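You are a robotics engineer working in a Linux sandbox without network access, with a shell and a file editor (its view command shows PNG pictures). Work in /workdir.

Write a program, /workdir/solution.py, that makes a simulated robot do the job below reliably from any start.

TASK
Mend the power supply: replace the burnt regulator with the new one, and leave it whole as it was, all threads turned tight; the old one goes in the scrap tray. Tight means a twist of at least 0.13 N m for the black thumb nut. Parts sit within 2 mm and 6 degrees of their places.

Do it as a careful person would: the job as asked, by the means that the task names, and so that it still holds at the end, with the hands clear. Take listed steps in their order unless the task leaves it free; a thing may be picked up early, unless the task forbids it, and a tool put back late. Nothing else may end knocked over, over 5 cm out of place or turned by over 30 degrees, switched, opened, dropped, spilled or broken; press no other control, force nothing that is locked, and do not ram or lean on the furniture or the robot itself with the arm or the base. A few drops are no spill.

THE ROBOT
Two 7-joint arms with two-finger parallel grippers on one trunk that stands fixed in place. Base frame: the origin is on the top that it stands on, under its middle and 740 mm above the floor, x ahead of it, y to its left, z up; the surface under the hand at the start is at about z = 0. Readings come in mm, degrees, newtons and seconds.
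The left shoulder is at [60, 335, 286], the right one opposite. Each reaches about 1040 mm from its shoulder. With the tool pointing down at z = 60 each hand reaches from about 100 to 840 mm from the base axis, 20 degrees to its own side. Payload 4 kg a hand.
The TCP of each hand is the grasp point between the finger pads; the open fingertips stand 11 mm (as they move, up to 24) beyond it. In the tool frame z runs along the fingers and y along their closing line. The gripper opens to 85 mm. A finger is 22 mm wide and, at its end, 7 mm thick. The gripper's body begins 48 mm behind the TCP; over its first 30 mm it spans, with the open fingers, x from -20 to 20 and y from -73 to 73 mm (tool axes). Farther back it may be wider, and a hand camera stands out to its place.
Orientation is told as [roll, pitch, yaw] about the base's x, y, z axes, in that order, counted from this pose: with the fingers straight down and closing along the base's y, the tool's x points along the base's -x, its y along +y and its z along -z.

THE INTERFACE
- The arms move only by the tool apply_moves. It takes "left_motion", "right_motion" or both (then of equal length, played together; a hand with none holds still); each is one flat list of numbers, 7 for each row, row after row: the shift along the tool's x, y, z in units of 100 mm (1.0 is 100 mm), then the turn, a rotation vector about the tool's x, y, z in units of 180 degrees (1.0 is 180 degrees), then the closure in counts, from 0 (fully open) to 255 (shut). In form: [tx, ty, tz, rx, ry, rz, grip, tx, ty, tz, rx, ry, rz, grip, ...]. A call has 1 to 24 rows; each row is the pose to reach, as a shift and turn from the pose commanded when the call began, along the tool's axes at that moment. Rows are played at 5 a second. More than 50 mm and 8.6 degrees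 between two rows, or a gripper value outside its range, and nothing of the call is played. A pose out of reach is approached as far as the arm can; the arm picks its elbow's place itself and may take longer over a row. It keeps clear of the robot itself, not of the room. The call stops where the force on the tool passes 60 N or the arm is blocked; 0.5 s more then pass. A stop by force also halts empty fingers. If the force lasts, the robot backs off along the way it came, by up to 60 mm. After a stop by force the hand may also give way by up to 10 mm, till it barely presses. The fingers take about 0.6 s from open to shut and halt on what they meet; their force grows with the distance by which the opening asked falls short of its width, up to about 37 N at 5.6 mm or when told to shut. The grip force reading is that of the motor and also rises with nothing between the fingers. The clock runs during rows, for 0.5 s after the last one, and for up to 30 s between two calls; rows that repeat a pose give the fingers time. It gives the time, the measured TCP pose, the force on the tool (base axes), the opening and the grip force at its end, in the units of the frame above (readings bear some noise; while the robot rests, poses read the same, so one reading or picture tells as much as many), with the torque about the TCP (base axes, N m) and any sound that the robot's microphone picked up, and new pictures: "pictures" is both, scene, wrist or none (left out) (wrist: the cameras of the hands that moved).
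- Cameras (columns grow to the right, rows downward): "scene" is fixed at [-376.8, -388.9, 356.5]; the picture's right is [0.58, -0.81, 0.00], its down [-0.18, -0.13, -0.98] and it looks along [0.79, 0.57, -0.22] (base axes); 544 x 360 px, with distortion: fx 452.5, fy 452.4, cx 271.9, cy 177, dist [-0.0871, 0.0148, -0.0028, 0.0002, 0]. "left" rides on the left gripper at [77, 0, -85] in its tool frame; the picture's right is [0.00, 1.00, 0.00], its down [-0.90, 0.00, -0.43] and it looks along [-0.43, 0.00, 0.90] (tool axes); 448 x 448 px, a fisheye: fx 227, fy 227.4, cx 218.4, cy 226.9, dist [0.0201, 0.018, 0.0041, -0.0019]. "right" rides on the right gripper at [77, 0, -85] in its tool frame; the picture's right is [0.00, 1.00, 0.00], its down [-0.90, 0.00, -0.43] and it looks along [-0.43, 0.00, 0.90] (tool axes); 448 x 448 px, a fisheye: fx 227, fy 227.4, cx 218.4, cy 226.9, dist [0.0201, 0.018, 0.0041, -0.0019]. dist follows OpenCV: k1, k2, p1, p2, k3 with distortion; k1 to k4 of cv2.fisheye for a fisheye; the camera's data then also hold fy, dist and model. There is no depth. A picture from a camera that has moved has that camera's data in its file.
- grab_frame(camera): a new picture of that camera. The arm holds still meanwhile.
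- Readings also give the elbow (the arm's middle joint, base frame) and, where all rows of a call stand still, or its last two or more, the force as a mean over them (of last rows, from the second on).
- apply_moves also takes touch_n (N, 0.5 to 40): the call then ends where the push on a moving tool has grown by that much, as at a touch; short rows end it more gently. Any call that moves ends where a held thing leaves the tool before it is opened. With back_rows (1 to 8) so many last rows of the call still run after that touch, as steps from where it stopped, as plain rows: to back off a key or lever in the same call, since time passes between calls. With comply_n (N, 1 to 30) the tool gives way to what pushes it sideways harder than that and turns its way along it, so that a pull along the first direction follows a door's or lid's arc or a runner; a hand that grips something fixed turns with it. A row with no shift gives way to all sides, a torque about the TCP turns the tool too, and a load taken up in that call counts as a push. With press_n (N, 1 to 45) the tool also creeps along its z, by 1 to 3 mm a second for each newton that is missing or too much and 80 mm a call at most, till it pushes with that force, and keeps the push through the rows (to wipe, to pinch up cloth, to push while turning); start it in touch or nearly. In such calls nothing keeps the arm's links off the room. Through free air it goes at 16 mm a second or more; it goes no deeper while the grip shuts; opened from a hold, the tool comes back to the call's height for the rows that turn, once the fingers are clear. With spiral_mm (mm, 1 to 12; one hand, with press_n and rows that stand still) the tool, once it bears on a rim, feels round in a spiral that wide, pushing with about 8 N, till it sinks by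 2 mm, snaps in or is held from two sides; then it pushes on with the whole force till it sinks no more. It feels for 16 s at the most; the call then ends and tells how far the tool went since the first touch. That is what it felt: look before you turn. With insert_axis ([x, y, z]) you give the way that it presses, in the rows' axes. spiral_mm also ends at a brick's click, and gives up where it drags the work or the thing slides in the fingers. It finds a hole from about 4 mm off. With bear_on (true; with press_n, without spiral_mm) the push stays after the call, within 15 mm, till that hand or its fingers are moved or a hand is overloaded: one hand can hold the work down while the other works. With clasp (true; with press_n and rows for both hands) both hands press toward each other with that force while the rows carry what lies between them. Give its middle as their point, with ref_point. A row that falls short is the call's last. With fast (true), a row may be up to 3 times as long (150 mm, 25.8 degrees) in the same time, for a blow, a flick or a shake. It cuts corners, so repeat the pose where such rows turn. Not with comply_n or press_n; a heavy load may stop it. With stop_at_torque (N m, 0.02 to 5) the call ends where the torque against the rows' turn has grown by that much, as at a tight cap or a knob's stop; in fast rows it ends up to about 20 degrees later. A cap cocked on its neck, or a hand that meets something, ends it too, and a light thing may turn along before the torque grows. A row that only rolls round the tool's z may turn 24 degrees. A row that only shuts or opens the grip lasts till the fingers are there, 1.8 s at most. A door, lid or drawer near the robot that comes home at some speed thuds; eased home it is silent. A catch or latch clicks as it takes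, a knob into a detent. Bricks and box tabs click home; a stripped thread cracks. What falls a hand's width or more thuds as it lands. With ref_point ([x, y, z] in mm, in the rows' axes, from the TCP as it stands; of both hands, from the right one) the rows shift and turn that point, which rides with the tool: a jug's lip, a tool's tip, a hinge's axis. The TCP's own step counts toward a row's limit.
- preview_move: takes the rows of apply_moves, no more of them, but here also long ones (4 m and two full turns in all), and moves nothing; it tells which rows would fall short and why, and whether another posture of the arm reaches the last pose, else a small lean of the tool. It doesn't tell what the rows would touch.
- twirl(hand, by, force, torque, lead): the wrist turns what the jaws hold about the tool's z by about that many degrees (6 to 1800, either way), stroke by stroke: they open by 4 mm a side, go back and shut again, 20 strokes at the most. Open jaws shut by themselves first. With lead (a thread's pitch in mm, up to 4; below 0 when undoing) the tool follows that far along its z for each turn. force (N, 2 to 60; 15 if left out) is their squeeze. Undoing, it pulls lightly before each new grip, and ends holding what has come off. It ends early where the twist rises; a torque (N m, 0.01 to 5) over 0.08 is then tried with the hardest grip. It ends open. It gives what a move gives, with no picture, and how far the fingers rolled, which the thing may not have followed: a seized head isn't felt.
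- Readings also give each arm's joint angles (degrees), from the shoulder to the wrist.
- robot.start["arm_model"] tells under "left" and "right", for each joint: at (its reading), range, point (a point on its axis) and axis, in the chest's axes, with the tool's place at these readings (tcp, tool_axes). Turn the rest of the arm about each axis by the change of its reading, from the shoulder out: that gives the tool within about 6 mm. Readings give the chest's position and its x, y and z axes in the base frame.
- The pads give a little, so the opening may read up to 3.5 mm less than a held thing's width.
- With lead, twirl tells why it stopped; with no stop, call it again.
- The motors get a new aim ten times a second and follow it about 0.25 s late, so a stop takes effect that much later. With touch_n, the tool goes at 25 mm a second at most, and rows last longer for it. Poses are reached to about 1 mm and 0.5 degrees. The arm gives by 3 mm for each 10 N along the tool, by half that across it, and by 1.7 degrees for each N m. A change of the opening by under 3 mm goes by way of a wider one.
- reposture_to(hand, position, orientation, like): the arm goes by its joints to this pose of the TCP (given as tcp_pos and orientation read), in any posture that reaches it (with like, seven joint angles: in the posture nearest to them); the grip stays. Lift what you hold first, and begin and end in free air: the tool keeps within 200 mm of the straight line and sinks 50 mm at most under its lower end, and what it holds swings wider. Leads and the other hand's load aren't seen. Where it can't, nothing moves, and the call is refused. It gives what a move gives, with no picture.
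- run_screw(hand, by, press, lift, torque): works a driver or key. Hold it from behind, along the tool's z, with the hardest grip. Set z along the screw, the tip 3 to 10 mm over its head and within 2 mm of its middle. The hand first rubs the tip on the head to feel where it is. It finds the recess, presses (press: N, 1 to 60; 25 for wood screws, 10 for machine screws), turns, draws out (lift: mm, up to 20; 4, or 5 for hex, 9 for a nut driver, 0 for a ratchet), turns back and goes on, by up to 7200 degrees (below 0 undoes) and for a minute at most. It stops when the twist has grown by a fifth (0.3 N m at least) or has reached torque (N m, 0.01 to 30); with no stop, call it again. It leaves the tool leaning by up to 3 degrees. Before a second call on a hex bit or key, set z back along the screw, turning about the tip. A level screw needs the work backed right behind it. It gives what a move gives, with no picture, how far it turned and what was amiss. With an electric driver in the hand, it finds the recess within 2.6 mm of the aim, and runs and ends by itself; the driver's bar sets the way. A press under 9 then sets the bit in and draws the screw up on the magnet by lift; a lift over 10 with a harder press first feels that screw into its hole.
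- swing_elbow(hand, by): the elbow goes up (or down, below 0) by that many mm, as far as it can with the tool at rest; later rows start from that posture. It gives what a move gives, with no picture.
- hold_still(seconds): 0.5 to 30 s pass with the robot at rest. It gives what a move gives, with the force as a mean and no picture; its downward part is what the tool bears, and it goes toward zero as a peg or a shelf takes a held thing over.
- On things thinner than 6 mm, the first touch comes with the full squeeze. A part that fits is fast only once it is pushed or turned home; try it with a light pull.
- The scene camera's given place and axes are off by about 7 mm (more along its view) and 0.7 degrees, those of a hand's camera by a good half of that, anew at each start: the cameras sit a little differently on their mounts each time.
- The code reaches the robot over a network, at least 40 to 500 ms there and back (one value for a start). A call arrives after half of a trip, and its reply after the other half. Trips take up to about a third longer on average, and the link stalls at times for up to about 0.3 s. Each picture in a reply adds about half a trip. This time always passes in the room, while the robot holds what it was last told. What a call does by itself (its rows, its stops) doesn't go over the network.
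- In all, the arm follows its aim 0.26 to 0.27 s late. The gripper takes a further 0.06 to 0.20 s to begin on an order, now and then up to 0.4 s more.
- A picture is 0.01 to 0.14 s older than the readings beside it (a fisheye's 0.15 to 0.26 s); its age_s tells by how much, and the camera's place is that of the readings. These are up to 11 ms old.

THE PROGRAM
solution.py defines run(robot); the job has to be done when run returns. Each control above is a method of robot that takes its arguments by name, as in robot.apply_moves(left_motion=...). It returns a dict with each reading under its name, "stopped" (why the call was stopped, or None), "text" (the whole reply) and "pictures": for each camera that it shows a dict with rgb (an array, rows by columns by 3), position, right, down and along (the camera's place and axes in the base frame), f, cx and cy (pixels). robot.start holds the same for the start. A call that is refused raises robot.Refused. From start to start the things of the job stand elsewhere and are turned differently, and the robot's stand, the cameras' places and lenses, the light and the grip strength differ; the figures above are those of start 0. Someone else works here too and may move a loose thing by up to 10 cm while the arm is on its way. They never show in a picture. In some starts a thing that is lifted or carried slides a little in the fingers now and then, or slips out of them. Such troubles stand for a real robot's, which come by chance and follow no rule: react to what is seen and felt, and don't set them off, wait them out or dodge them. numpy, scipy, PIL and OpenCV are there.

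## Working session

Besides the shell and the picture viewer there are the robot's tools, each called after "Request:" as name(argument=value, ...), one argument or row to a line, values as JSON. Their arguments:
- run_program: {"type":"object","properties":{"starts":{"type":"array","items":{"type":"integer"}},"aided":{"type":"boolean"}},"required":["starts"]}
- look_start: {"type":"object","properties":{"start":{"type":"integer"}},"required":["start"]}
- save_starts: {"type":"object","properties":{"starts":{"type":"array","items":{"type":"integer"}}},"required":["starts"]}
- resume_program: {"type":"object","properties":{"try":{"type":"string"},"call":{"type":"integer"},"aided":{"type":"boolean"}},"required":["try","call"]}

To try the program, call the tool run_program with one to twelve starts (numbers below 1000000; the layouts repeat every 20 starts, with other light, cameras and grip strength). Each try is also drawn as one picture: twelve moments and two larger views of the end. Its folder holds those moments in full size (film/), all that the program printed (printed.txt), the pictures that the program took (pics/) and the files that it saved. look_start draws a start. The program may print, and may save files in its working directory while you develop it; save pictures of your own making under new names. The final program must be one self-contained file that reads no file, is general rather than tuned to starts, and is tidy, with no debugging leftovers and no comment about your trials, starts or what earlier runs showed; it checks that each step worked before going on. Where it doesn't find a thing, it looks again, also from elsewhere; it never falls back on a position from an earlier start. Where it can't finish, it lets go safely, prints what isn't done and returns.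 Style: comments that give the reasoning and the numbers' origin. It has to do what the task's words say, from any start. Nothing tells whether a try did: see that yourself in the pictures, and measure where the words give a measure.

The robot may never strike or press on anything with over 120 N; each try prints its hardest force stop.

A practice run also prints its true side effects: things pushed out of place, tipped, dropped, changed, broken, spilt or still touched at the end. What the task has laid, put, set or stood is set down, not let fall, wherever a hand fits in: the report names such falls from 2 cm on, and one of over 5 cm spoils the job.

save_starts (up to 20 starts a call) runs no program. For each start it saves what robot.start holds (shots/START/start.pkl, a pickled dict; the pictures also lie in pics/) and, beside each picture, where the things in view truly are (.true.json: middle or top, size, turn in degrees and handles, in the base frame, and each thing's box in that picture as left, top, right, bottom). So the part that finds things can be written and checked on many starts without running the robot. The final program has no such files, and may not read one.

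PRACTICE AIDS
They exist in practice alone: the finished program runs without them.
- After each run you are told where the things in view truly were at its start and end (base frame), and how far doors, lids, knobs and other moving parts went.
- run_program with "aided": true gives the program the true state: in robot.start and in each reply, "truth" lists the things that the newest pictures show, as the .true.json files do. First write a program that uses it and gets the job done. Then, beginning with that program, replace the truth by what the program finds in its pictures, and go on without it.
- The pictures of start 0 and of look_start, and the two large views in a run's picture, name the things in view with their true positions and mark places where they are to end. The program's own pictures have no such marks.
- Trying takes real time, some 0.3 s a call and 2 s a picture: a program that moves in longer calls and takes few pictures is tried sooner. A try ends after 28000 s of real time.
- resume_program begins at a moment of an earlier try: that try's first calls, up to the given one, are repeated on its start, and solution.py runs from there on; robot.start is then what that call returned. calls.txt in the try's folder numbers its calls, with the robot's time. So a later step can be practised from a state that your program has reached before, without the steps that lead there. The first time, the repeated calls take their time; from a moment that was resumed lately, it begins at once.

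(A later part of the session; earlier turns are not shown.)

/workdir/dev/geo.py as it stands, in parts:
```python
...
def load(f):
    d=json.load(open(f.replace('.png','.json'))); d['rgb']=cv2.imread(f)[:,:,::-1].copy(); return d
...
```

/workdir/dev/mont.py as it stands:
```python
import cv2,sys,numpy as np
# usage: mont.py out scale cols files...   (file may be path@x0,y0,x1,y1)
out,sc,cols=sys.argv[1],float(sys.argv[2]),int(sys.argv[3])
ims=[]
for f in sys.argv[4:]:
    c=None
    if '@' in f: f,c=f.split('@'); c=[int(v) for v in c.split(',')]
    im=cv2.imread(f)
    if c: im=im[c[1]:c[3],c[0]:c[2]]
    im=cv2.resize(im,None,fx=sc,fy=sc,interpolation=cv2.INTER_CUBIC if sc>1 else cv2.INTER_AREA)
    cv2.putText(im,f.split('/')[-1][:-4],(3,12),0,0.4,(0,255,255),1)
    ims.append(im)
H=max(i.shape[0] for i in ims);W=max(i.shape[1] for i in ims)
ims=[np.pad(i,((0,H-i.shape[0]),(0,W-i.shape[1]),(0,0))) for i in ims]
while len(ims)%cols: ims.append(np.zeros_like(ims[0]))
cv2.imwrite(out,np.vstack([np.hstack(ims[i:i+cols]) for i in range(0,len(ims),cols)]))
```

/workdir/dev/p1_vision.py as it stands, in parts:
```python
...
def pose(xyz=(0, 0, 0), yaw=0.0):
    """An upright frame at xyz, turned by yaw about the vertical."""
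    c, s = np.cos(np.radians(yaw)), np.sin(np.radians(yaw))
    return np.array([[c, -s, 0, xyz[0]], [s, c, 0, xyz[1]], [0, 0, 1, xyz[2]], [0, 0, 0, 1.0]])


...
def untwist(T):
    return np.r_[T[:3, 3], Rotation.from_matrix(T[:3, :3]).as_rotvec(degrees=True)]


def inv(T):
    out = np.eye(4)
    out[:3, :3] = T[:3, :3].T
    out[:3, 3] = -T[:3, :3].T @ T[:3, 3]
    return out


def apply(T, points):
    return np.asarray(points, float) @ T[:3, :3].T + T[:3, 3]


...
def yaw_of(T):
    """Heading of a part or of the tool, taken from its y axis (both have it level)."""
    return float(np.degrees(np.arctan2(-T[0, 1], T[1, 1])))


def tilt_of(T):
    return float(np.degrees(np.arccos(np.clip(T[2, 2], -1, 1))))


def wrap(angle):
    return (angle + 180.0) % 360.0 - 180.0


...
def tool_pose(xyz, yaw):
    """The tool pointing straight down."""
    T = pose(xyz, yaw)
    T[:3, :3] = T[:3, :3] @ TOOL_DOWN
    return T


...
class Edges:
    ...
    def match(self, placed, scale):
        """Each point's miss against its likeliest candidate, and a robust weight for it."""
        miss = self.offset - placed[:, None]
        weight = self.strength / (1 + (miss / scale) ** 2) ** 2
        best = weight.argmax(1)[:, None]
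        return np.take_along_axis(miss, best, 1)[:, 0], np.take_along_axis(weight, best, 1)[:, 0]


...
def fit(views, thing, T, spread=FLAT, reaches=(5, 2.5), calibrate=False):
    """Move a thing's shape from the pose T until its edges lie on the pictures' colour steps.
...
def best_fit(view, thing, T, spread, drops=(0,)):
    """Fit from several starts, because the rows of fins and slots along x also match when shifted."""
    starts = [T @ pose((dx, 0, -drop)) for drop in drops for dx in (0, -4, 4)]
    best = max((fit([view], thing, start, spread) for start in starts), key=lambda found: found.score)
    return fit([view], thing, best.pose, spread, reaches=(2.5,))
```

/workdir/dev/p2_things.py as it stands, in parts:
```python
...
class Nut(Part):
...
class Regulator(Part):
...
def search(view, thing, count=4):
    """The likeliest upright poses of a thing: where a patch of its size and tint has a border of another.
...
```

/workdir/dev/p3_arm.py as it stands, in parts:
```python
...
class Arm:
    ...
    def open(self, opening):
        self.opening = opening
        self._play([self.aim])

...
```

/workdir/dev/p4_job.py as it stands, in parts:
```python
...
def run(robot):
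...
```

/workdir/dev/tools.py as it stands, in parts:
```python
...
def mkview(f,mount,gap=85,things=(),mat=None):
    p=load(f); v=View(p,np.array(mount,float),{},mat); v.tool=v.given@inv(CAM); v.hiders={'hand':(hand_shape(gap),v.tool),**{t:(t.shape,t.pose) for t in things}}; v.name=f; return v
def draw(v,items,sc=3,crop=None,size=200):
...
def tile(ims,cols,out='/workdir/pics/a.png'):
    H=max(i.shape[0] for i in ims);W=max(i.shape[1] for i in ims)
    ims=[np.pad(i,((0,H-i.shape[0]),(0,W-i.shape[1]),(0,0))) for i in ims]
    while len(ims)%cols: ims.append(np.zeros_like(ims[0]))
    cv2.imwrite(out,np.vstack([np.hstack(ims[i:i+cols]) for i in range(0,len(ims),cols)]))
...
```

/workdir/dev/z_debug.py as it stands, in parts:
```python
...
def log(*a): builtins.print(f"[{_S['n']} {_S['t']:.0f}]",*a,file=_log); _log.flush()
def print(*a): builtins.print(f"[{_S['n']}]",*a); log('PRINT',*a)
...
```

```bash
cd /workdir/dev; cat > ds.py <<'E'
from tools import *
import re
KIND={'first nut':lambda:Nut('n',52),'second nut':lambda:Nut('n',52),'cover':Cover,'fan':Fan,'heat sink':Sink,'burnt regulator':lambda:Regulator(True),'new regulator':lambda:Regulator(False)}
def picmap(run):
    calls=[int(l.split()[0]) for l in open(f'{run}/calls.txt') if 'grab_frame' in l]
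    pics=[p for p in sorted(glob.glob(f'{run}/pics/*.png'),key=lambda p:int(os.path.basename(p).split('_')[0])) if not os.path.basename(p).startswith('000')]
    assert len(calls)==len(pics),(len(calls),len(pics)); return dict(zip(calls,pics))
def held_samples(run):
    pm=picmap(run); mounts={}; out=[]; mats={}
    for l in open(f'{run}/log.txt'):
        m=re.search(r'calibrated (\w+) \[(.*?)\]',l)
        if m: mounts[m[1]]=[float(x) for x in m[2].split()]
        m=re.search(r'hold (.*?) (left|right) .*held \[(.*?)\]',l)
        if m: side=m[2]; h=[float(x) for x in m[3].split()]
        m=re.match(r'\[(\d+) \d+\]  measure (.*?) (\d\.\d\d) held \[.*?\] (.*) TRUE \[(.*?)\] z(\S+) y(\S+) t(\S+)',l)
        if m:
            part=KIND[m[2]](); v=mkview(pm[int(m[1])],mounts[side],gap=part.width,mat=np.array([94.,126,100]))
            est=[float(x) for x in m[4].split()]; rel=90*round(wrap(yaw_of(v.tool)-est[3])/90)
            held=inv(tool_pose((0,0,0),rel)); held[:3,3]=h
            xy=[float(x) for x in m[5].split()]; tr=apply(inv(v.tool),np.r_[xy,float(m[6])])
            out.append(dict(run=run[-10:],n=int(m[1]),part=part,name=m[2],v=v,held=held,true=tr,tilt=float(m[8]),tooltilt=180-tilt_of(v.tool)))
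    return out
E
cat > t3.py <<'E'
from ds import *
S=sum([held_samples(r) for r in sorted(glob.glob('/workdir/runs/015_*'))],[])
S.sort(key=lambda s:type(s['part']).__name__)
for s in S:
    v,p=s['v'],s['part']; T=v.tool@s['held']
    z=max((fit([v],p,T@pose((0,0,-d)),(0.15,0.15,6,0.2,0.2,0.2)) for d in (0,3,6)),key=lambda f:f.score)
    f=best_fit(v,p,T,p.play_in_hand,drops=(0,3,6))
    print(s['run'],s['n'],s['name'][:8],'z',round(T[2,3]),'true',(s['true']-s['held'][:3,3]).round(1),'t',s['tilt'],round(s['tooltilt']),'| z-only',f'{z.score:.2f}',untwist(inv(T)@z.pose).round(1)[:3],'| free',f'{f.score:.2f}',untwist(inv(T)@f.pose).round(1))
E
python3 t3.py | cut -c5-190
```

```text
start1 296 cover z 137 true [0.  0.8 0. ] t 0.0 1 | z-only 0.89 [0.1 0.1 0.5] | free 0.89 [ 0.3  0.2  0.5 -0.  -0.1 -0.3]
start1 468 cover z 137 true [ 0.4 -0.5  0.5] t 0.0 1 | z-only 0.84 [0.1 0.  0.5] | free 0.87 [ 0.2  0.   0.5 -0.3 -0.1 -0.3]
start1 472 cover z 67 true [-0.4  0.3  0.8] t 1.0 1 | z-only 0.71 [0.1 0.1 0.4] | free 0.75 [ 0.1  0.1  0.5 -0.3 -0.  -0.3]
start1 477 cover z 48 true [-0.3  0.1 -0.1] t 0.0 1 | z-only 0.58 [0.2 0.  0.4] | free 0.63 [ 0.3  3.5  0.1  2.7 -0.1 -0.4]
start2 371 cover z 136 true [-1.6  0.8  1.6] t 0.0 0 | z-only 0.86 [ 0.1 -0.2 -1.1] | free 0.86 [ 0.1 -0.8 -1.1 -0.6  0.2  0.1]
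start2 572 cover z 136 true [-1.2  1.   1.9] t 0.0 1 | z-only 0.72 [ 0.2 -0.3 -0.9] | free 0.81 [ 0.4 -0.9 -1.2  0.1 -0.1  0.2]
start2 576 cover z 70 true [-2.1  1.1  2.2] t 0.0 1 | z-only 0.74 [ 0.2 -0.3 -0.9] | free 0.85 [ 0.4 -1.  -1.2  0.  -0.   0.2]
start2 580 cover z 49 true [-2.1  1.2  1.3] t 0.0 0 | z-only 0.64 [ 0.1 -0.3 -1. ] | free 0.79 [ 0.1 -1.  -1.2 -0.   0.3  0.3]
start3 207 cover z 137 true [2.4 0.3 1.6] t 0.0 0 | z-only 0.89 [-0.   0.4 -1.1] | free 0.91 [ 0.1  1.  -0.8 -0.2 -0.2 -0. ]
start1 316 fan z 135 true [ 1.   0.1 -0.4] t 0.0 1 | z-only 0.84 [ 0.1 -0.1  0.2] | free 0.85 [ 0.3 -0.1  0.5  0.1  0.4 -0.2]
start1 437 fan z 134 true [ 0.3 -0.1 -0.8] t 0.0 0 | z-only 0.85 [ 0.  -0.   0.5] | free 0.85 [ 0.  -0.1  0.5 -0.   0.2 -0. ]
start1 441 fan z 99 true [ 0.3 -0.2 -0. ] t 0.0 1 | z-only 0.89 [ 0.  -0.   0.5] | free 0.88 [ 0.1 -0.1  0.5 -0.   0.2 -0.1]
start1 448 fan z 83 true [-0.1 -0.5 -0.4] t 0.0 0 | z-only 0.92 [ 0.1 -0.   0.6] | free 0.92 [-0.  -0.   0.5  0.   0.5 -0.2]
start2 392 fan z 136 true [-1.3 -1.1  0.9] t 0.0 1 | z-only 0.85 [ 0.1  0.1 -0.3] | free 0.87 [ 0.6  0.2 -1.  -0.3  0.1  0.1]
start2 545 fan z 136 true [1.1 1.2 1.2] t 0.0 0 | z-only 0.81 [ 0.  -0.1 -1.3] | free 0.83 [ 0.  -0.2 -1.3  0.1  0.1 -0. ]
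start2 548 fan z 100 true [1.  1.4 1.6] t 0.0 0 | z-only 0.89 [ 0.1 -0.1 -1.3] | free 0.89 [ 0.4 -0.2 -0.9  0.1 -0.1  0.1]
start2 552 fan z 84 true [1.1 0.9 0.8] t 0.0 0 | z-only 0.87 [ 0.  -0.1 -1.3] | free 0.89 [ 0.3 -0.2 -1.   0.2 -0.1  0.1]
start3 231 fan z 136 true [-0.8  1.3  1. ] t 0.0 0 | z-only 0.84 [ 0.1 -0.1 -0.6] | free 0.84 [ 0.5 -0.2 -1.2  0.3 -0.2 -0.1]
start1 178 first nu z 137 true [ 0.4 -1.   0.6] t 0.0 1 | z-only 0.70 [ 0.   0.  -1.3] | free 0.76 [ 4.  -0.  -6.4  0.   0.  -0. ]
start1 275 second n z 136 true [ 0.2 -0.3  0.2] t 0.0 1 | z-only 0.55 [0.  0.  0.1] | free 0.88 [ 4.  0. -5. -0. -0.  0.]
start1 510 first nu z 136 true [ 0.4 -0.3  1.1] t 1.0 0 | z-only 0.82 [-0.  -0.  -0.8] | free 0.82 [-4.   0.  -5.9 -0.   0.  -0. ]
start1 514 first nu z 118 true [ 1.  -0.7  0.9] t 1.0 0 | z-only 0.64 [-0.  0. -1.] | free 0.79 [-4.   0.  -6.1 -0.  -0.  -0. ]
start1 579 second n z 137 true [-0.3 -0.4  2. ] t 4.0 0 | z-only 0.59 [-0.   0.  -0.1] | free 0.53 [ 0.  -0.  -0.1  0.   0.  -0. ]
start1 582 second n z 120 true [-0.2 -0.6  2. ] t 4.0 0 | z-only 0.62 [-0.   0.  -0.2] | free 0.59 [ 0.   0.  -0.2  0.  -0.   0. ]
start2 186 first nu z 137 true [2.  0.7 0.7] t 0.0 0 | z-only 0.55 [ 0.   0.  -1.3] | free 0.63 [ 4.   0.  -7.7  0.   0.   0. ]
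start2 347 second n z 136 true [-0.1 -0.8  2.3] t 0.0 0 | z-only 0.45 [ 0.  -0.  -1.6] | free 0.74 [ 4.   0.  -6.6  0.   0.  -0. ]
start2 600 first nu z 137 true [ 0.7 -0.8  1.9] t 6.0 1 | z-only 0.76 [ 0.   0.  -1.6] | free 0.76 [ 0.   0.  -1.6 -0.   0.  -0. ]
start2 604 first nu z 120 true [ 0.9 -1.5  2.1] t 6.0 1 | z-only 0.67 [ 0.   0.  -1.7] | free 0.80 [ 4.   0.  -6.7  0.   0.  -0. ]
start2 674 second n z 137 true [ 0.5 -0.6  2.7] t 13.0 1 | z-only 0.55 [ 0.  -0.1  0.5] | free 0.76 [ 4. -0. -5.  0. -0. -0.]
start2 677 second n z 120 true [ 0.6 -0.5  2.4] t 12.0 1 | z-only 0.39 [ 0.  -0.  -0.2] | free 0.67 [ 4.  -0.  -5.2 -0.  -0.  -0. ]
start2 691 second n z 136 true [-0.4 -0.6 -0.9] t 2.0 0 | z-only 0.52 [ 0.   0.  -0.5] | free 0.64 [ 4.  -0.  -5.5 -0.   0.   0. ]
start2 694 second n z 120 true [ 0.4 -0.3 -0.8] t 2.0 0 | z-only 0.55 [ 0.   0.  -0.2] | free 0.45 [ 0.   0.   0.1 -0.  -0.  -0. ]
start3 80 first nu z 136 true [1.3 0.  2.3] t 1.0 0 | z-only 0.85 [ 0.  -0.  -4.5] | free 0.85 [-0.   0.  -4.4  0.  -0.   0. ]
start3 186 second n z 136 true [ 1.9 -0.   1.1] t 1.0 0 | z-only 0.85 [ 0.   0.  -3.1] | free 0.82 [ 0.   0.  -3.1  0.  -0.  -0. ]
start1 359 burnt re z 133 true [ 0.2  0.2 -0.1] t 0.0 0 | z-only 0.61 [ 0.  -0.  -0.1] | free 0.91 [-1.7  0.2 -2.   0.1  3.3  0.1]
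start1 380 new regu z 134 true [ 0.3  0.2 -0.5] t 0.0 0 | z-only 0.39 [ 0.  -0.  -2.2] | free 0.64 [-2.1 -0.4 -3.9 -0.1  3.2 -0.4]
start1 384 new regu z 67 true [ 0.8 -0.6  0.2] t 3.0 3 | z-only 0.72 [-0.  -0.  -0.2] | free 0.96 [-0.7 -0.1 -1.1 -0.2  2.4 -0.4]
start1 388 new regu z 51 true [ 0.4 -0.   0.1] t 2.0 3 | z-only 0.94 [ 0.1 -0.  -0.5] | free 0.96 [ 0.3 -0.1  0.1 -0.   1.  -0. ]
start1 391 new regu z 48 true [ 0.8  0.2 -0.4] t 0.0 0 | z-only 0.79 [ 0.1 -0.  -0.5] | free 0.90 [ 0.4 -0.1  0.1 -0.2  1.1 -0.4]
start2 438 burnt re z 136 true [-1.8  1.1  0.5] t 0.0 1 | z-only 0.46 [-0.   0.  -0.8] | free 0.79 [ 3.5 -0.1 -3.9 -0.1 -4.4  0.3]
start2 459 new regu z 136 true [0.6 0.4 1.1] t 0.0 1 | z-only 0.59 [ 0.  0. -2.] | free 0.74 [-2.9  0.1 -4.7  0.1  3.5  0.1]
start2 463 new regu z 69 true [-0.5  1.2  2.4] t 4.0 3 | z-only 0.83 [ 0.  -0.  -1.4] | free 0.98 [-1.3 -0.1 -2.6  0.1  1.9 -0. ]
start2 467 new regu z 50 true [0.1 0.9 2.2] t 3.0 2 | z-only 0.85 [ 0.  -0.  -1.3] | free 0.89 [-0.6 -0.1 -1.9  0.1  1.1 -0. ]
start3 272 burnt re z 136 true [0.4 1.6 1.6] t 0.0 1 | z-only 0.43 [ 0.   0.  -0.8] | free 0.68 [ 2.4 -0.7 -4.3  0.  -4.4  0.4]
start1 338 heat sin z 135 true [ 0.6  0.1 -0.3] t 0.0 1 | z-only 0.76 [ 0.1 -0.1  0.9] | free 0.84 [ 0.6 -0.1  1.5 -0.2 -0.1 -0. ]
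start1 410 heat sin z 135 true [-0.5 -0.2  0.3] t 0.0 0 | z-only 0.79 [-0.1  0.   2. ] | free 0.84 [-0.6  0.   1.4 -0.2  0.  -0.2]
start1 414 heat sin z 81 true [-1.   0.1 -0. ] t 0.0 1 | z-only 0.88 [-0.2  0.   2. ] | free 0.92 [-0.5  0.1  1.5 -0.2 -0.2 -0.2]
start1 418 heat sin z 62 true [-0.6  0.4 -0.2] t 0.0 0 | z-only 0.88 [-0.2  0.   2. ] | free 0.90 [-0.5  0.1  1.6 -0.2 -0.2 -0.2]
start2 416 heat sin z 135 true [-1.8  0.5  1.3] t 0.0 0 | z-only 0.84 [0.1 0.  0.1] | free 0.91 [ 0.4  0.1 -0.2  0.  -0.2 -0.1]
start2 488 heat sin z 136 true [1.9 1.3 0.7] t 0.0 1 | z-only 0.60 [ 0.1 -0.  -1.7] | free 0.80 [ 0.8  0.9 -4.7 -0.1  3.3  0.2]
start2 492 heat sin z 89 true [0.9 1.4 3.2] t 3.0 3 | z-only 0.61 [ 0.1 -0.  -1.7] | free 0.80 [ 1.   0.6 -4.4 -0.   3.1  0.2]
start2 496 heat sin z 77 true [0.7 0.9 3.9] t 4.0 3 | z-only 0.65 [ 0.1 -0.1 -1.7] | free 0.89 [ 2.  -0.1  0.3  0.1 -0.4  0.2]
start2 499 heat sin z 64 true [1.1 1.3 2.9] t 2.0 2 | z-only 0.59 [ 0.1 -0.  -1.7] | free 0.86 [ 2.1 -0.3  0.4  0.1 -0.2  0.3]
start2 502 heat sin z 64 true [1.5 1.9 2.8] t 2.0 2 | z-only 0.60 [ 0.1 -0.  -1.7] | free 0.83 [ 2.1 -0.3  0.5  0.1 -0.3  0.2]
start2 508 heat sin z 135 true [2.6 0.8 1.7] t 0.0 1 | z-only 0.60 [ 0.1 -0.  -1.7] | free 0.79 [ 0.8  0.9 -4.7 -0.1  3.4  0.2]
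start2 512 heat sin z 89 true [1.2 0.6 3.6] t 4.0 4 | z-only 0.58 [ 0.1 -0.  -1.8] | free 0.80 [ 1.  -0.1 -4.5  0.1  3.3  0.1]
start2 518 heat sin z 64 true [0.5 1.  3.2] t 4.0 4 | z-only 0.60 [ 0.1  0.  -1.7] | free 0.85 [ 2.1 -0.3  0.4  0.1 -0.3  0.3]
start2 521 heat sin z 63 true [1.7 0.3 2. ] t 0.0 1 | z-only 0.62 [ 0.1 -0.  -1.7] | free 0.85 [ 2.1 -0.3  0.4  0.1 -0.1  0.3]
start3 251 heat sin z 137 true [-0.1  1.3  0.9] t 0.0 0 | z-only 0.67 [-0.1 -0.1 -0.8] | free 0.89 [-1.  -0.1  0.3  0.1 -0.4  0. ]
```

```bash
cd /workdir/dev; cat > t4.py <<'E'
from ds import *
S={s['n']:s for s in held_samples('/workdir/runs/015_start1')}
ims=[]
for n,size in ((359,110),(380,110),(275,110),(579,110),(410,150),(437,150)):
    s=S[n]; ims.append(draw(s['v'],[(s['part'],s['v'].tool@s['held'])],sc=5 if size==110 else 4,size=size if size==110 else 138))
tile(ims,3)
E
python3 t4.py
```

```text
(no output)
```

View /workdir/pics/a.png

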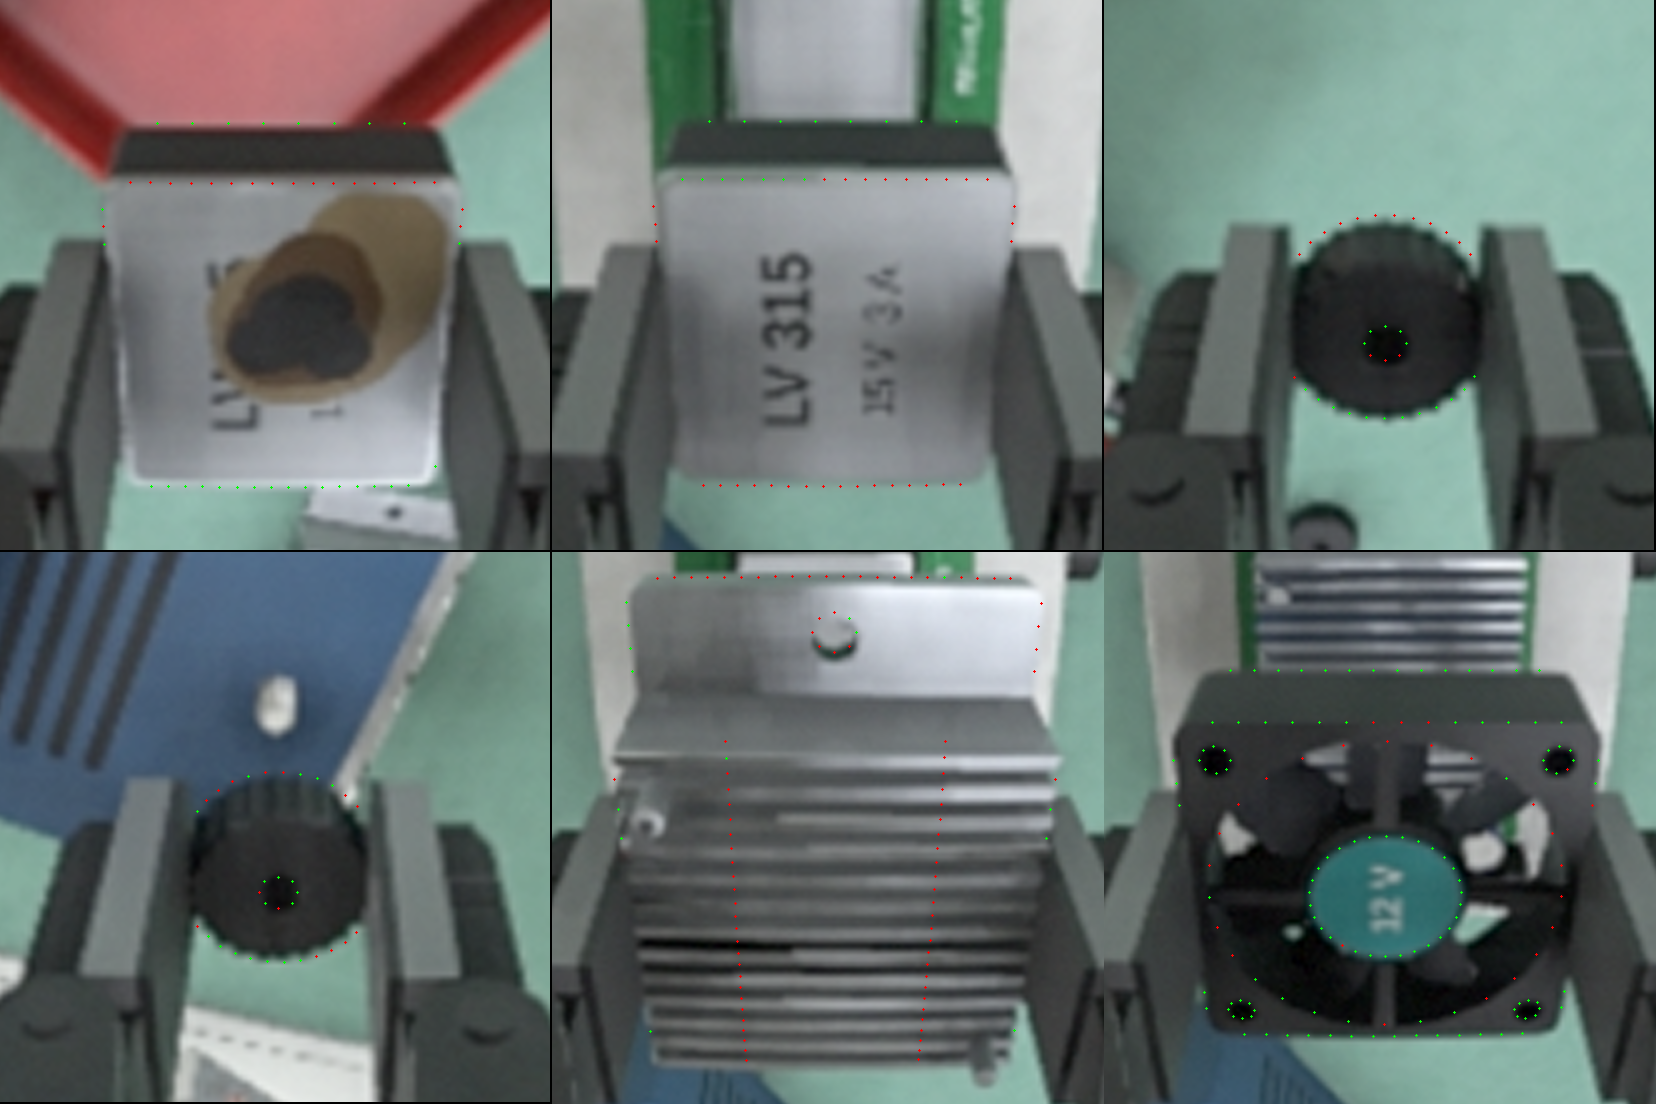

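```bash
cd /workdir/dev; cat > t5.py <<'E'
from tools import *
for s in range(20):
    th={}
    for f in glob.glob(f'/workdir/shots/{s}/pics/*.true.json'):
        d=json.load(open(f)); d=d if isinstance(d,list) else d.get('things',d)
        for t in d:
            if 'centre' in t: th[(t['name'],tuple(t['centre']))]=t
    L=[t for (n,_),t in th.items() if n=='power supply leaflet']; N=[t for (n,_),t in th.items() if 'nut' in n]; R=[t for (n,_),t in th.items() if n in('regulator',)]; Tr=[t for (n,_),t in th.items() if n=='scrap tray']; B=[t for (n,_),t in th.items() if n=='tool box'];C=[t for (n,_),t in th.items() if n=='supply cover']
    if s==0: print(L[0],B[:1])
    def d(a,b):
        q=apply(inv(pose((*b['centre'][:2],0),b['yaw'])),(*a['centre'][:2],0))[:2]; o=np.abs(q)-np.array(b['size'][:2])/2
        return round(np.hypot(*np.maximum(o,0)))
    print(s,'nut-leaflet',[d(n,L[0]) for n in N] if L else None,'reg',[d(R[0],x[0]) for x in (L,B,C,Tr) if x and R],'tray',[d(Tr[0],x[0]) for x in (L,B) if x and Tr],'nut-box',[d(n,B[0]) for n in N] if B else None)
E
python3 t5.py; cd ..; python3 dev/mont.py pics/a.png 1.6 2 shots/0/pics/000_scene.png shots/15/pics/000_scene.png; ls runs/015_start2/pics/*.png | tail -12
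```

```text
{'name': 'power supply leaflet', 'centre': [565.0, 116.0, 133.0], 'size': [420.0, 193.0, 265.0], 'yaw': -93.0, 'tilt': 0, 'foot_top_z': [0.0, 265.0], 'box': [-53, 170, 142, 355]} []
0 nut-leaflet [173, 185] reg [305, 87, 144] tray [151] nut-box None
1 nut-leaflet [155, 162] reg [91, 124, 151] tray [131] nut-box None
2 nut-leaflet [254, 184] reg [270, 201, 53] tray [171] nut-box None
3 nut-leaflet [258, 312] reg [267, 93, 100] tray [152] nut-box None
4 nut-leaflet [184, 215] reg [286, 222, 108] tray [129] nut-box None
5 nut-leaflet [129, 118] reg [334, 264, 70] tray [199] nut-box None
6 nut-leaflet [317, 265] reg [82, 243, 94] tray [185] nut-box None
7 nut-leaflet [174, 173] reg [326, 133, 80] tray [207] nut-box None
8 nut-leaflet [165, 191] reg [217, 88, 120] tray [322] nut-box None
9 nut-leaflet None reg [168] tray [] nut-box None
10 nut-leaflet [341, 370] reg [239, 326, 66] tray [217] nut-box None
11 nut-leaflet [260, 159] reg [317, 181, 87] tray [170] nut-box None
12 nut-leaflet [180, 243] reg [187, 529, 168, 385] tray [202, 184] nut-box [343, 319]
13 nut-leaflet [298, 290] reg [120, 179, 76] tray [150] nut-box None
14 nut-leaflet [190, 206] reg [335, 516, 106, 277] tray [171, 184] nut-box [393, 364]
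15 nut-leaflet [160, 190] reg [242, 172, 64] tray [173] nut-box None
16 nut-leaflet [240, 218] reg [436, 194, 239] tray [181] nut-box None
17 nut-leaflet [194, 295] reg [87, 149, 136] tray [130] nut-box None
18 nut-leaflet [213, 257] reg [322, 164, 100] tray [174] nut-box None
19 nut-leaflet [174, 256] reg [81, 188, 142] tray [257] nut-box None
runs/015_start2/pics/644_right.png
runs/015_start2/pics/647_right.png
runs/015_start2/pics/656_right.png
runs/015_start2/pics/660_right.png
runs/015_start2/pics/713_right.png
runs/015_start2/pics/718_right.png
runs/015_start2/pics/722_right.png
runs/015_start2/pics/733_right.png
runs/015_start2/pics/736_right.png
runs/015_start2/pics/750_right.png
runs/015_start2/pics/754_right.png
runs/015_start2/pics/876_right.png
```

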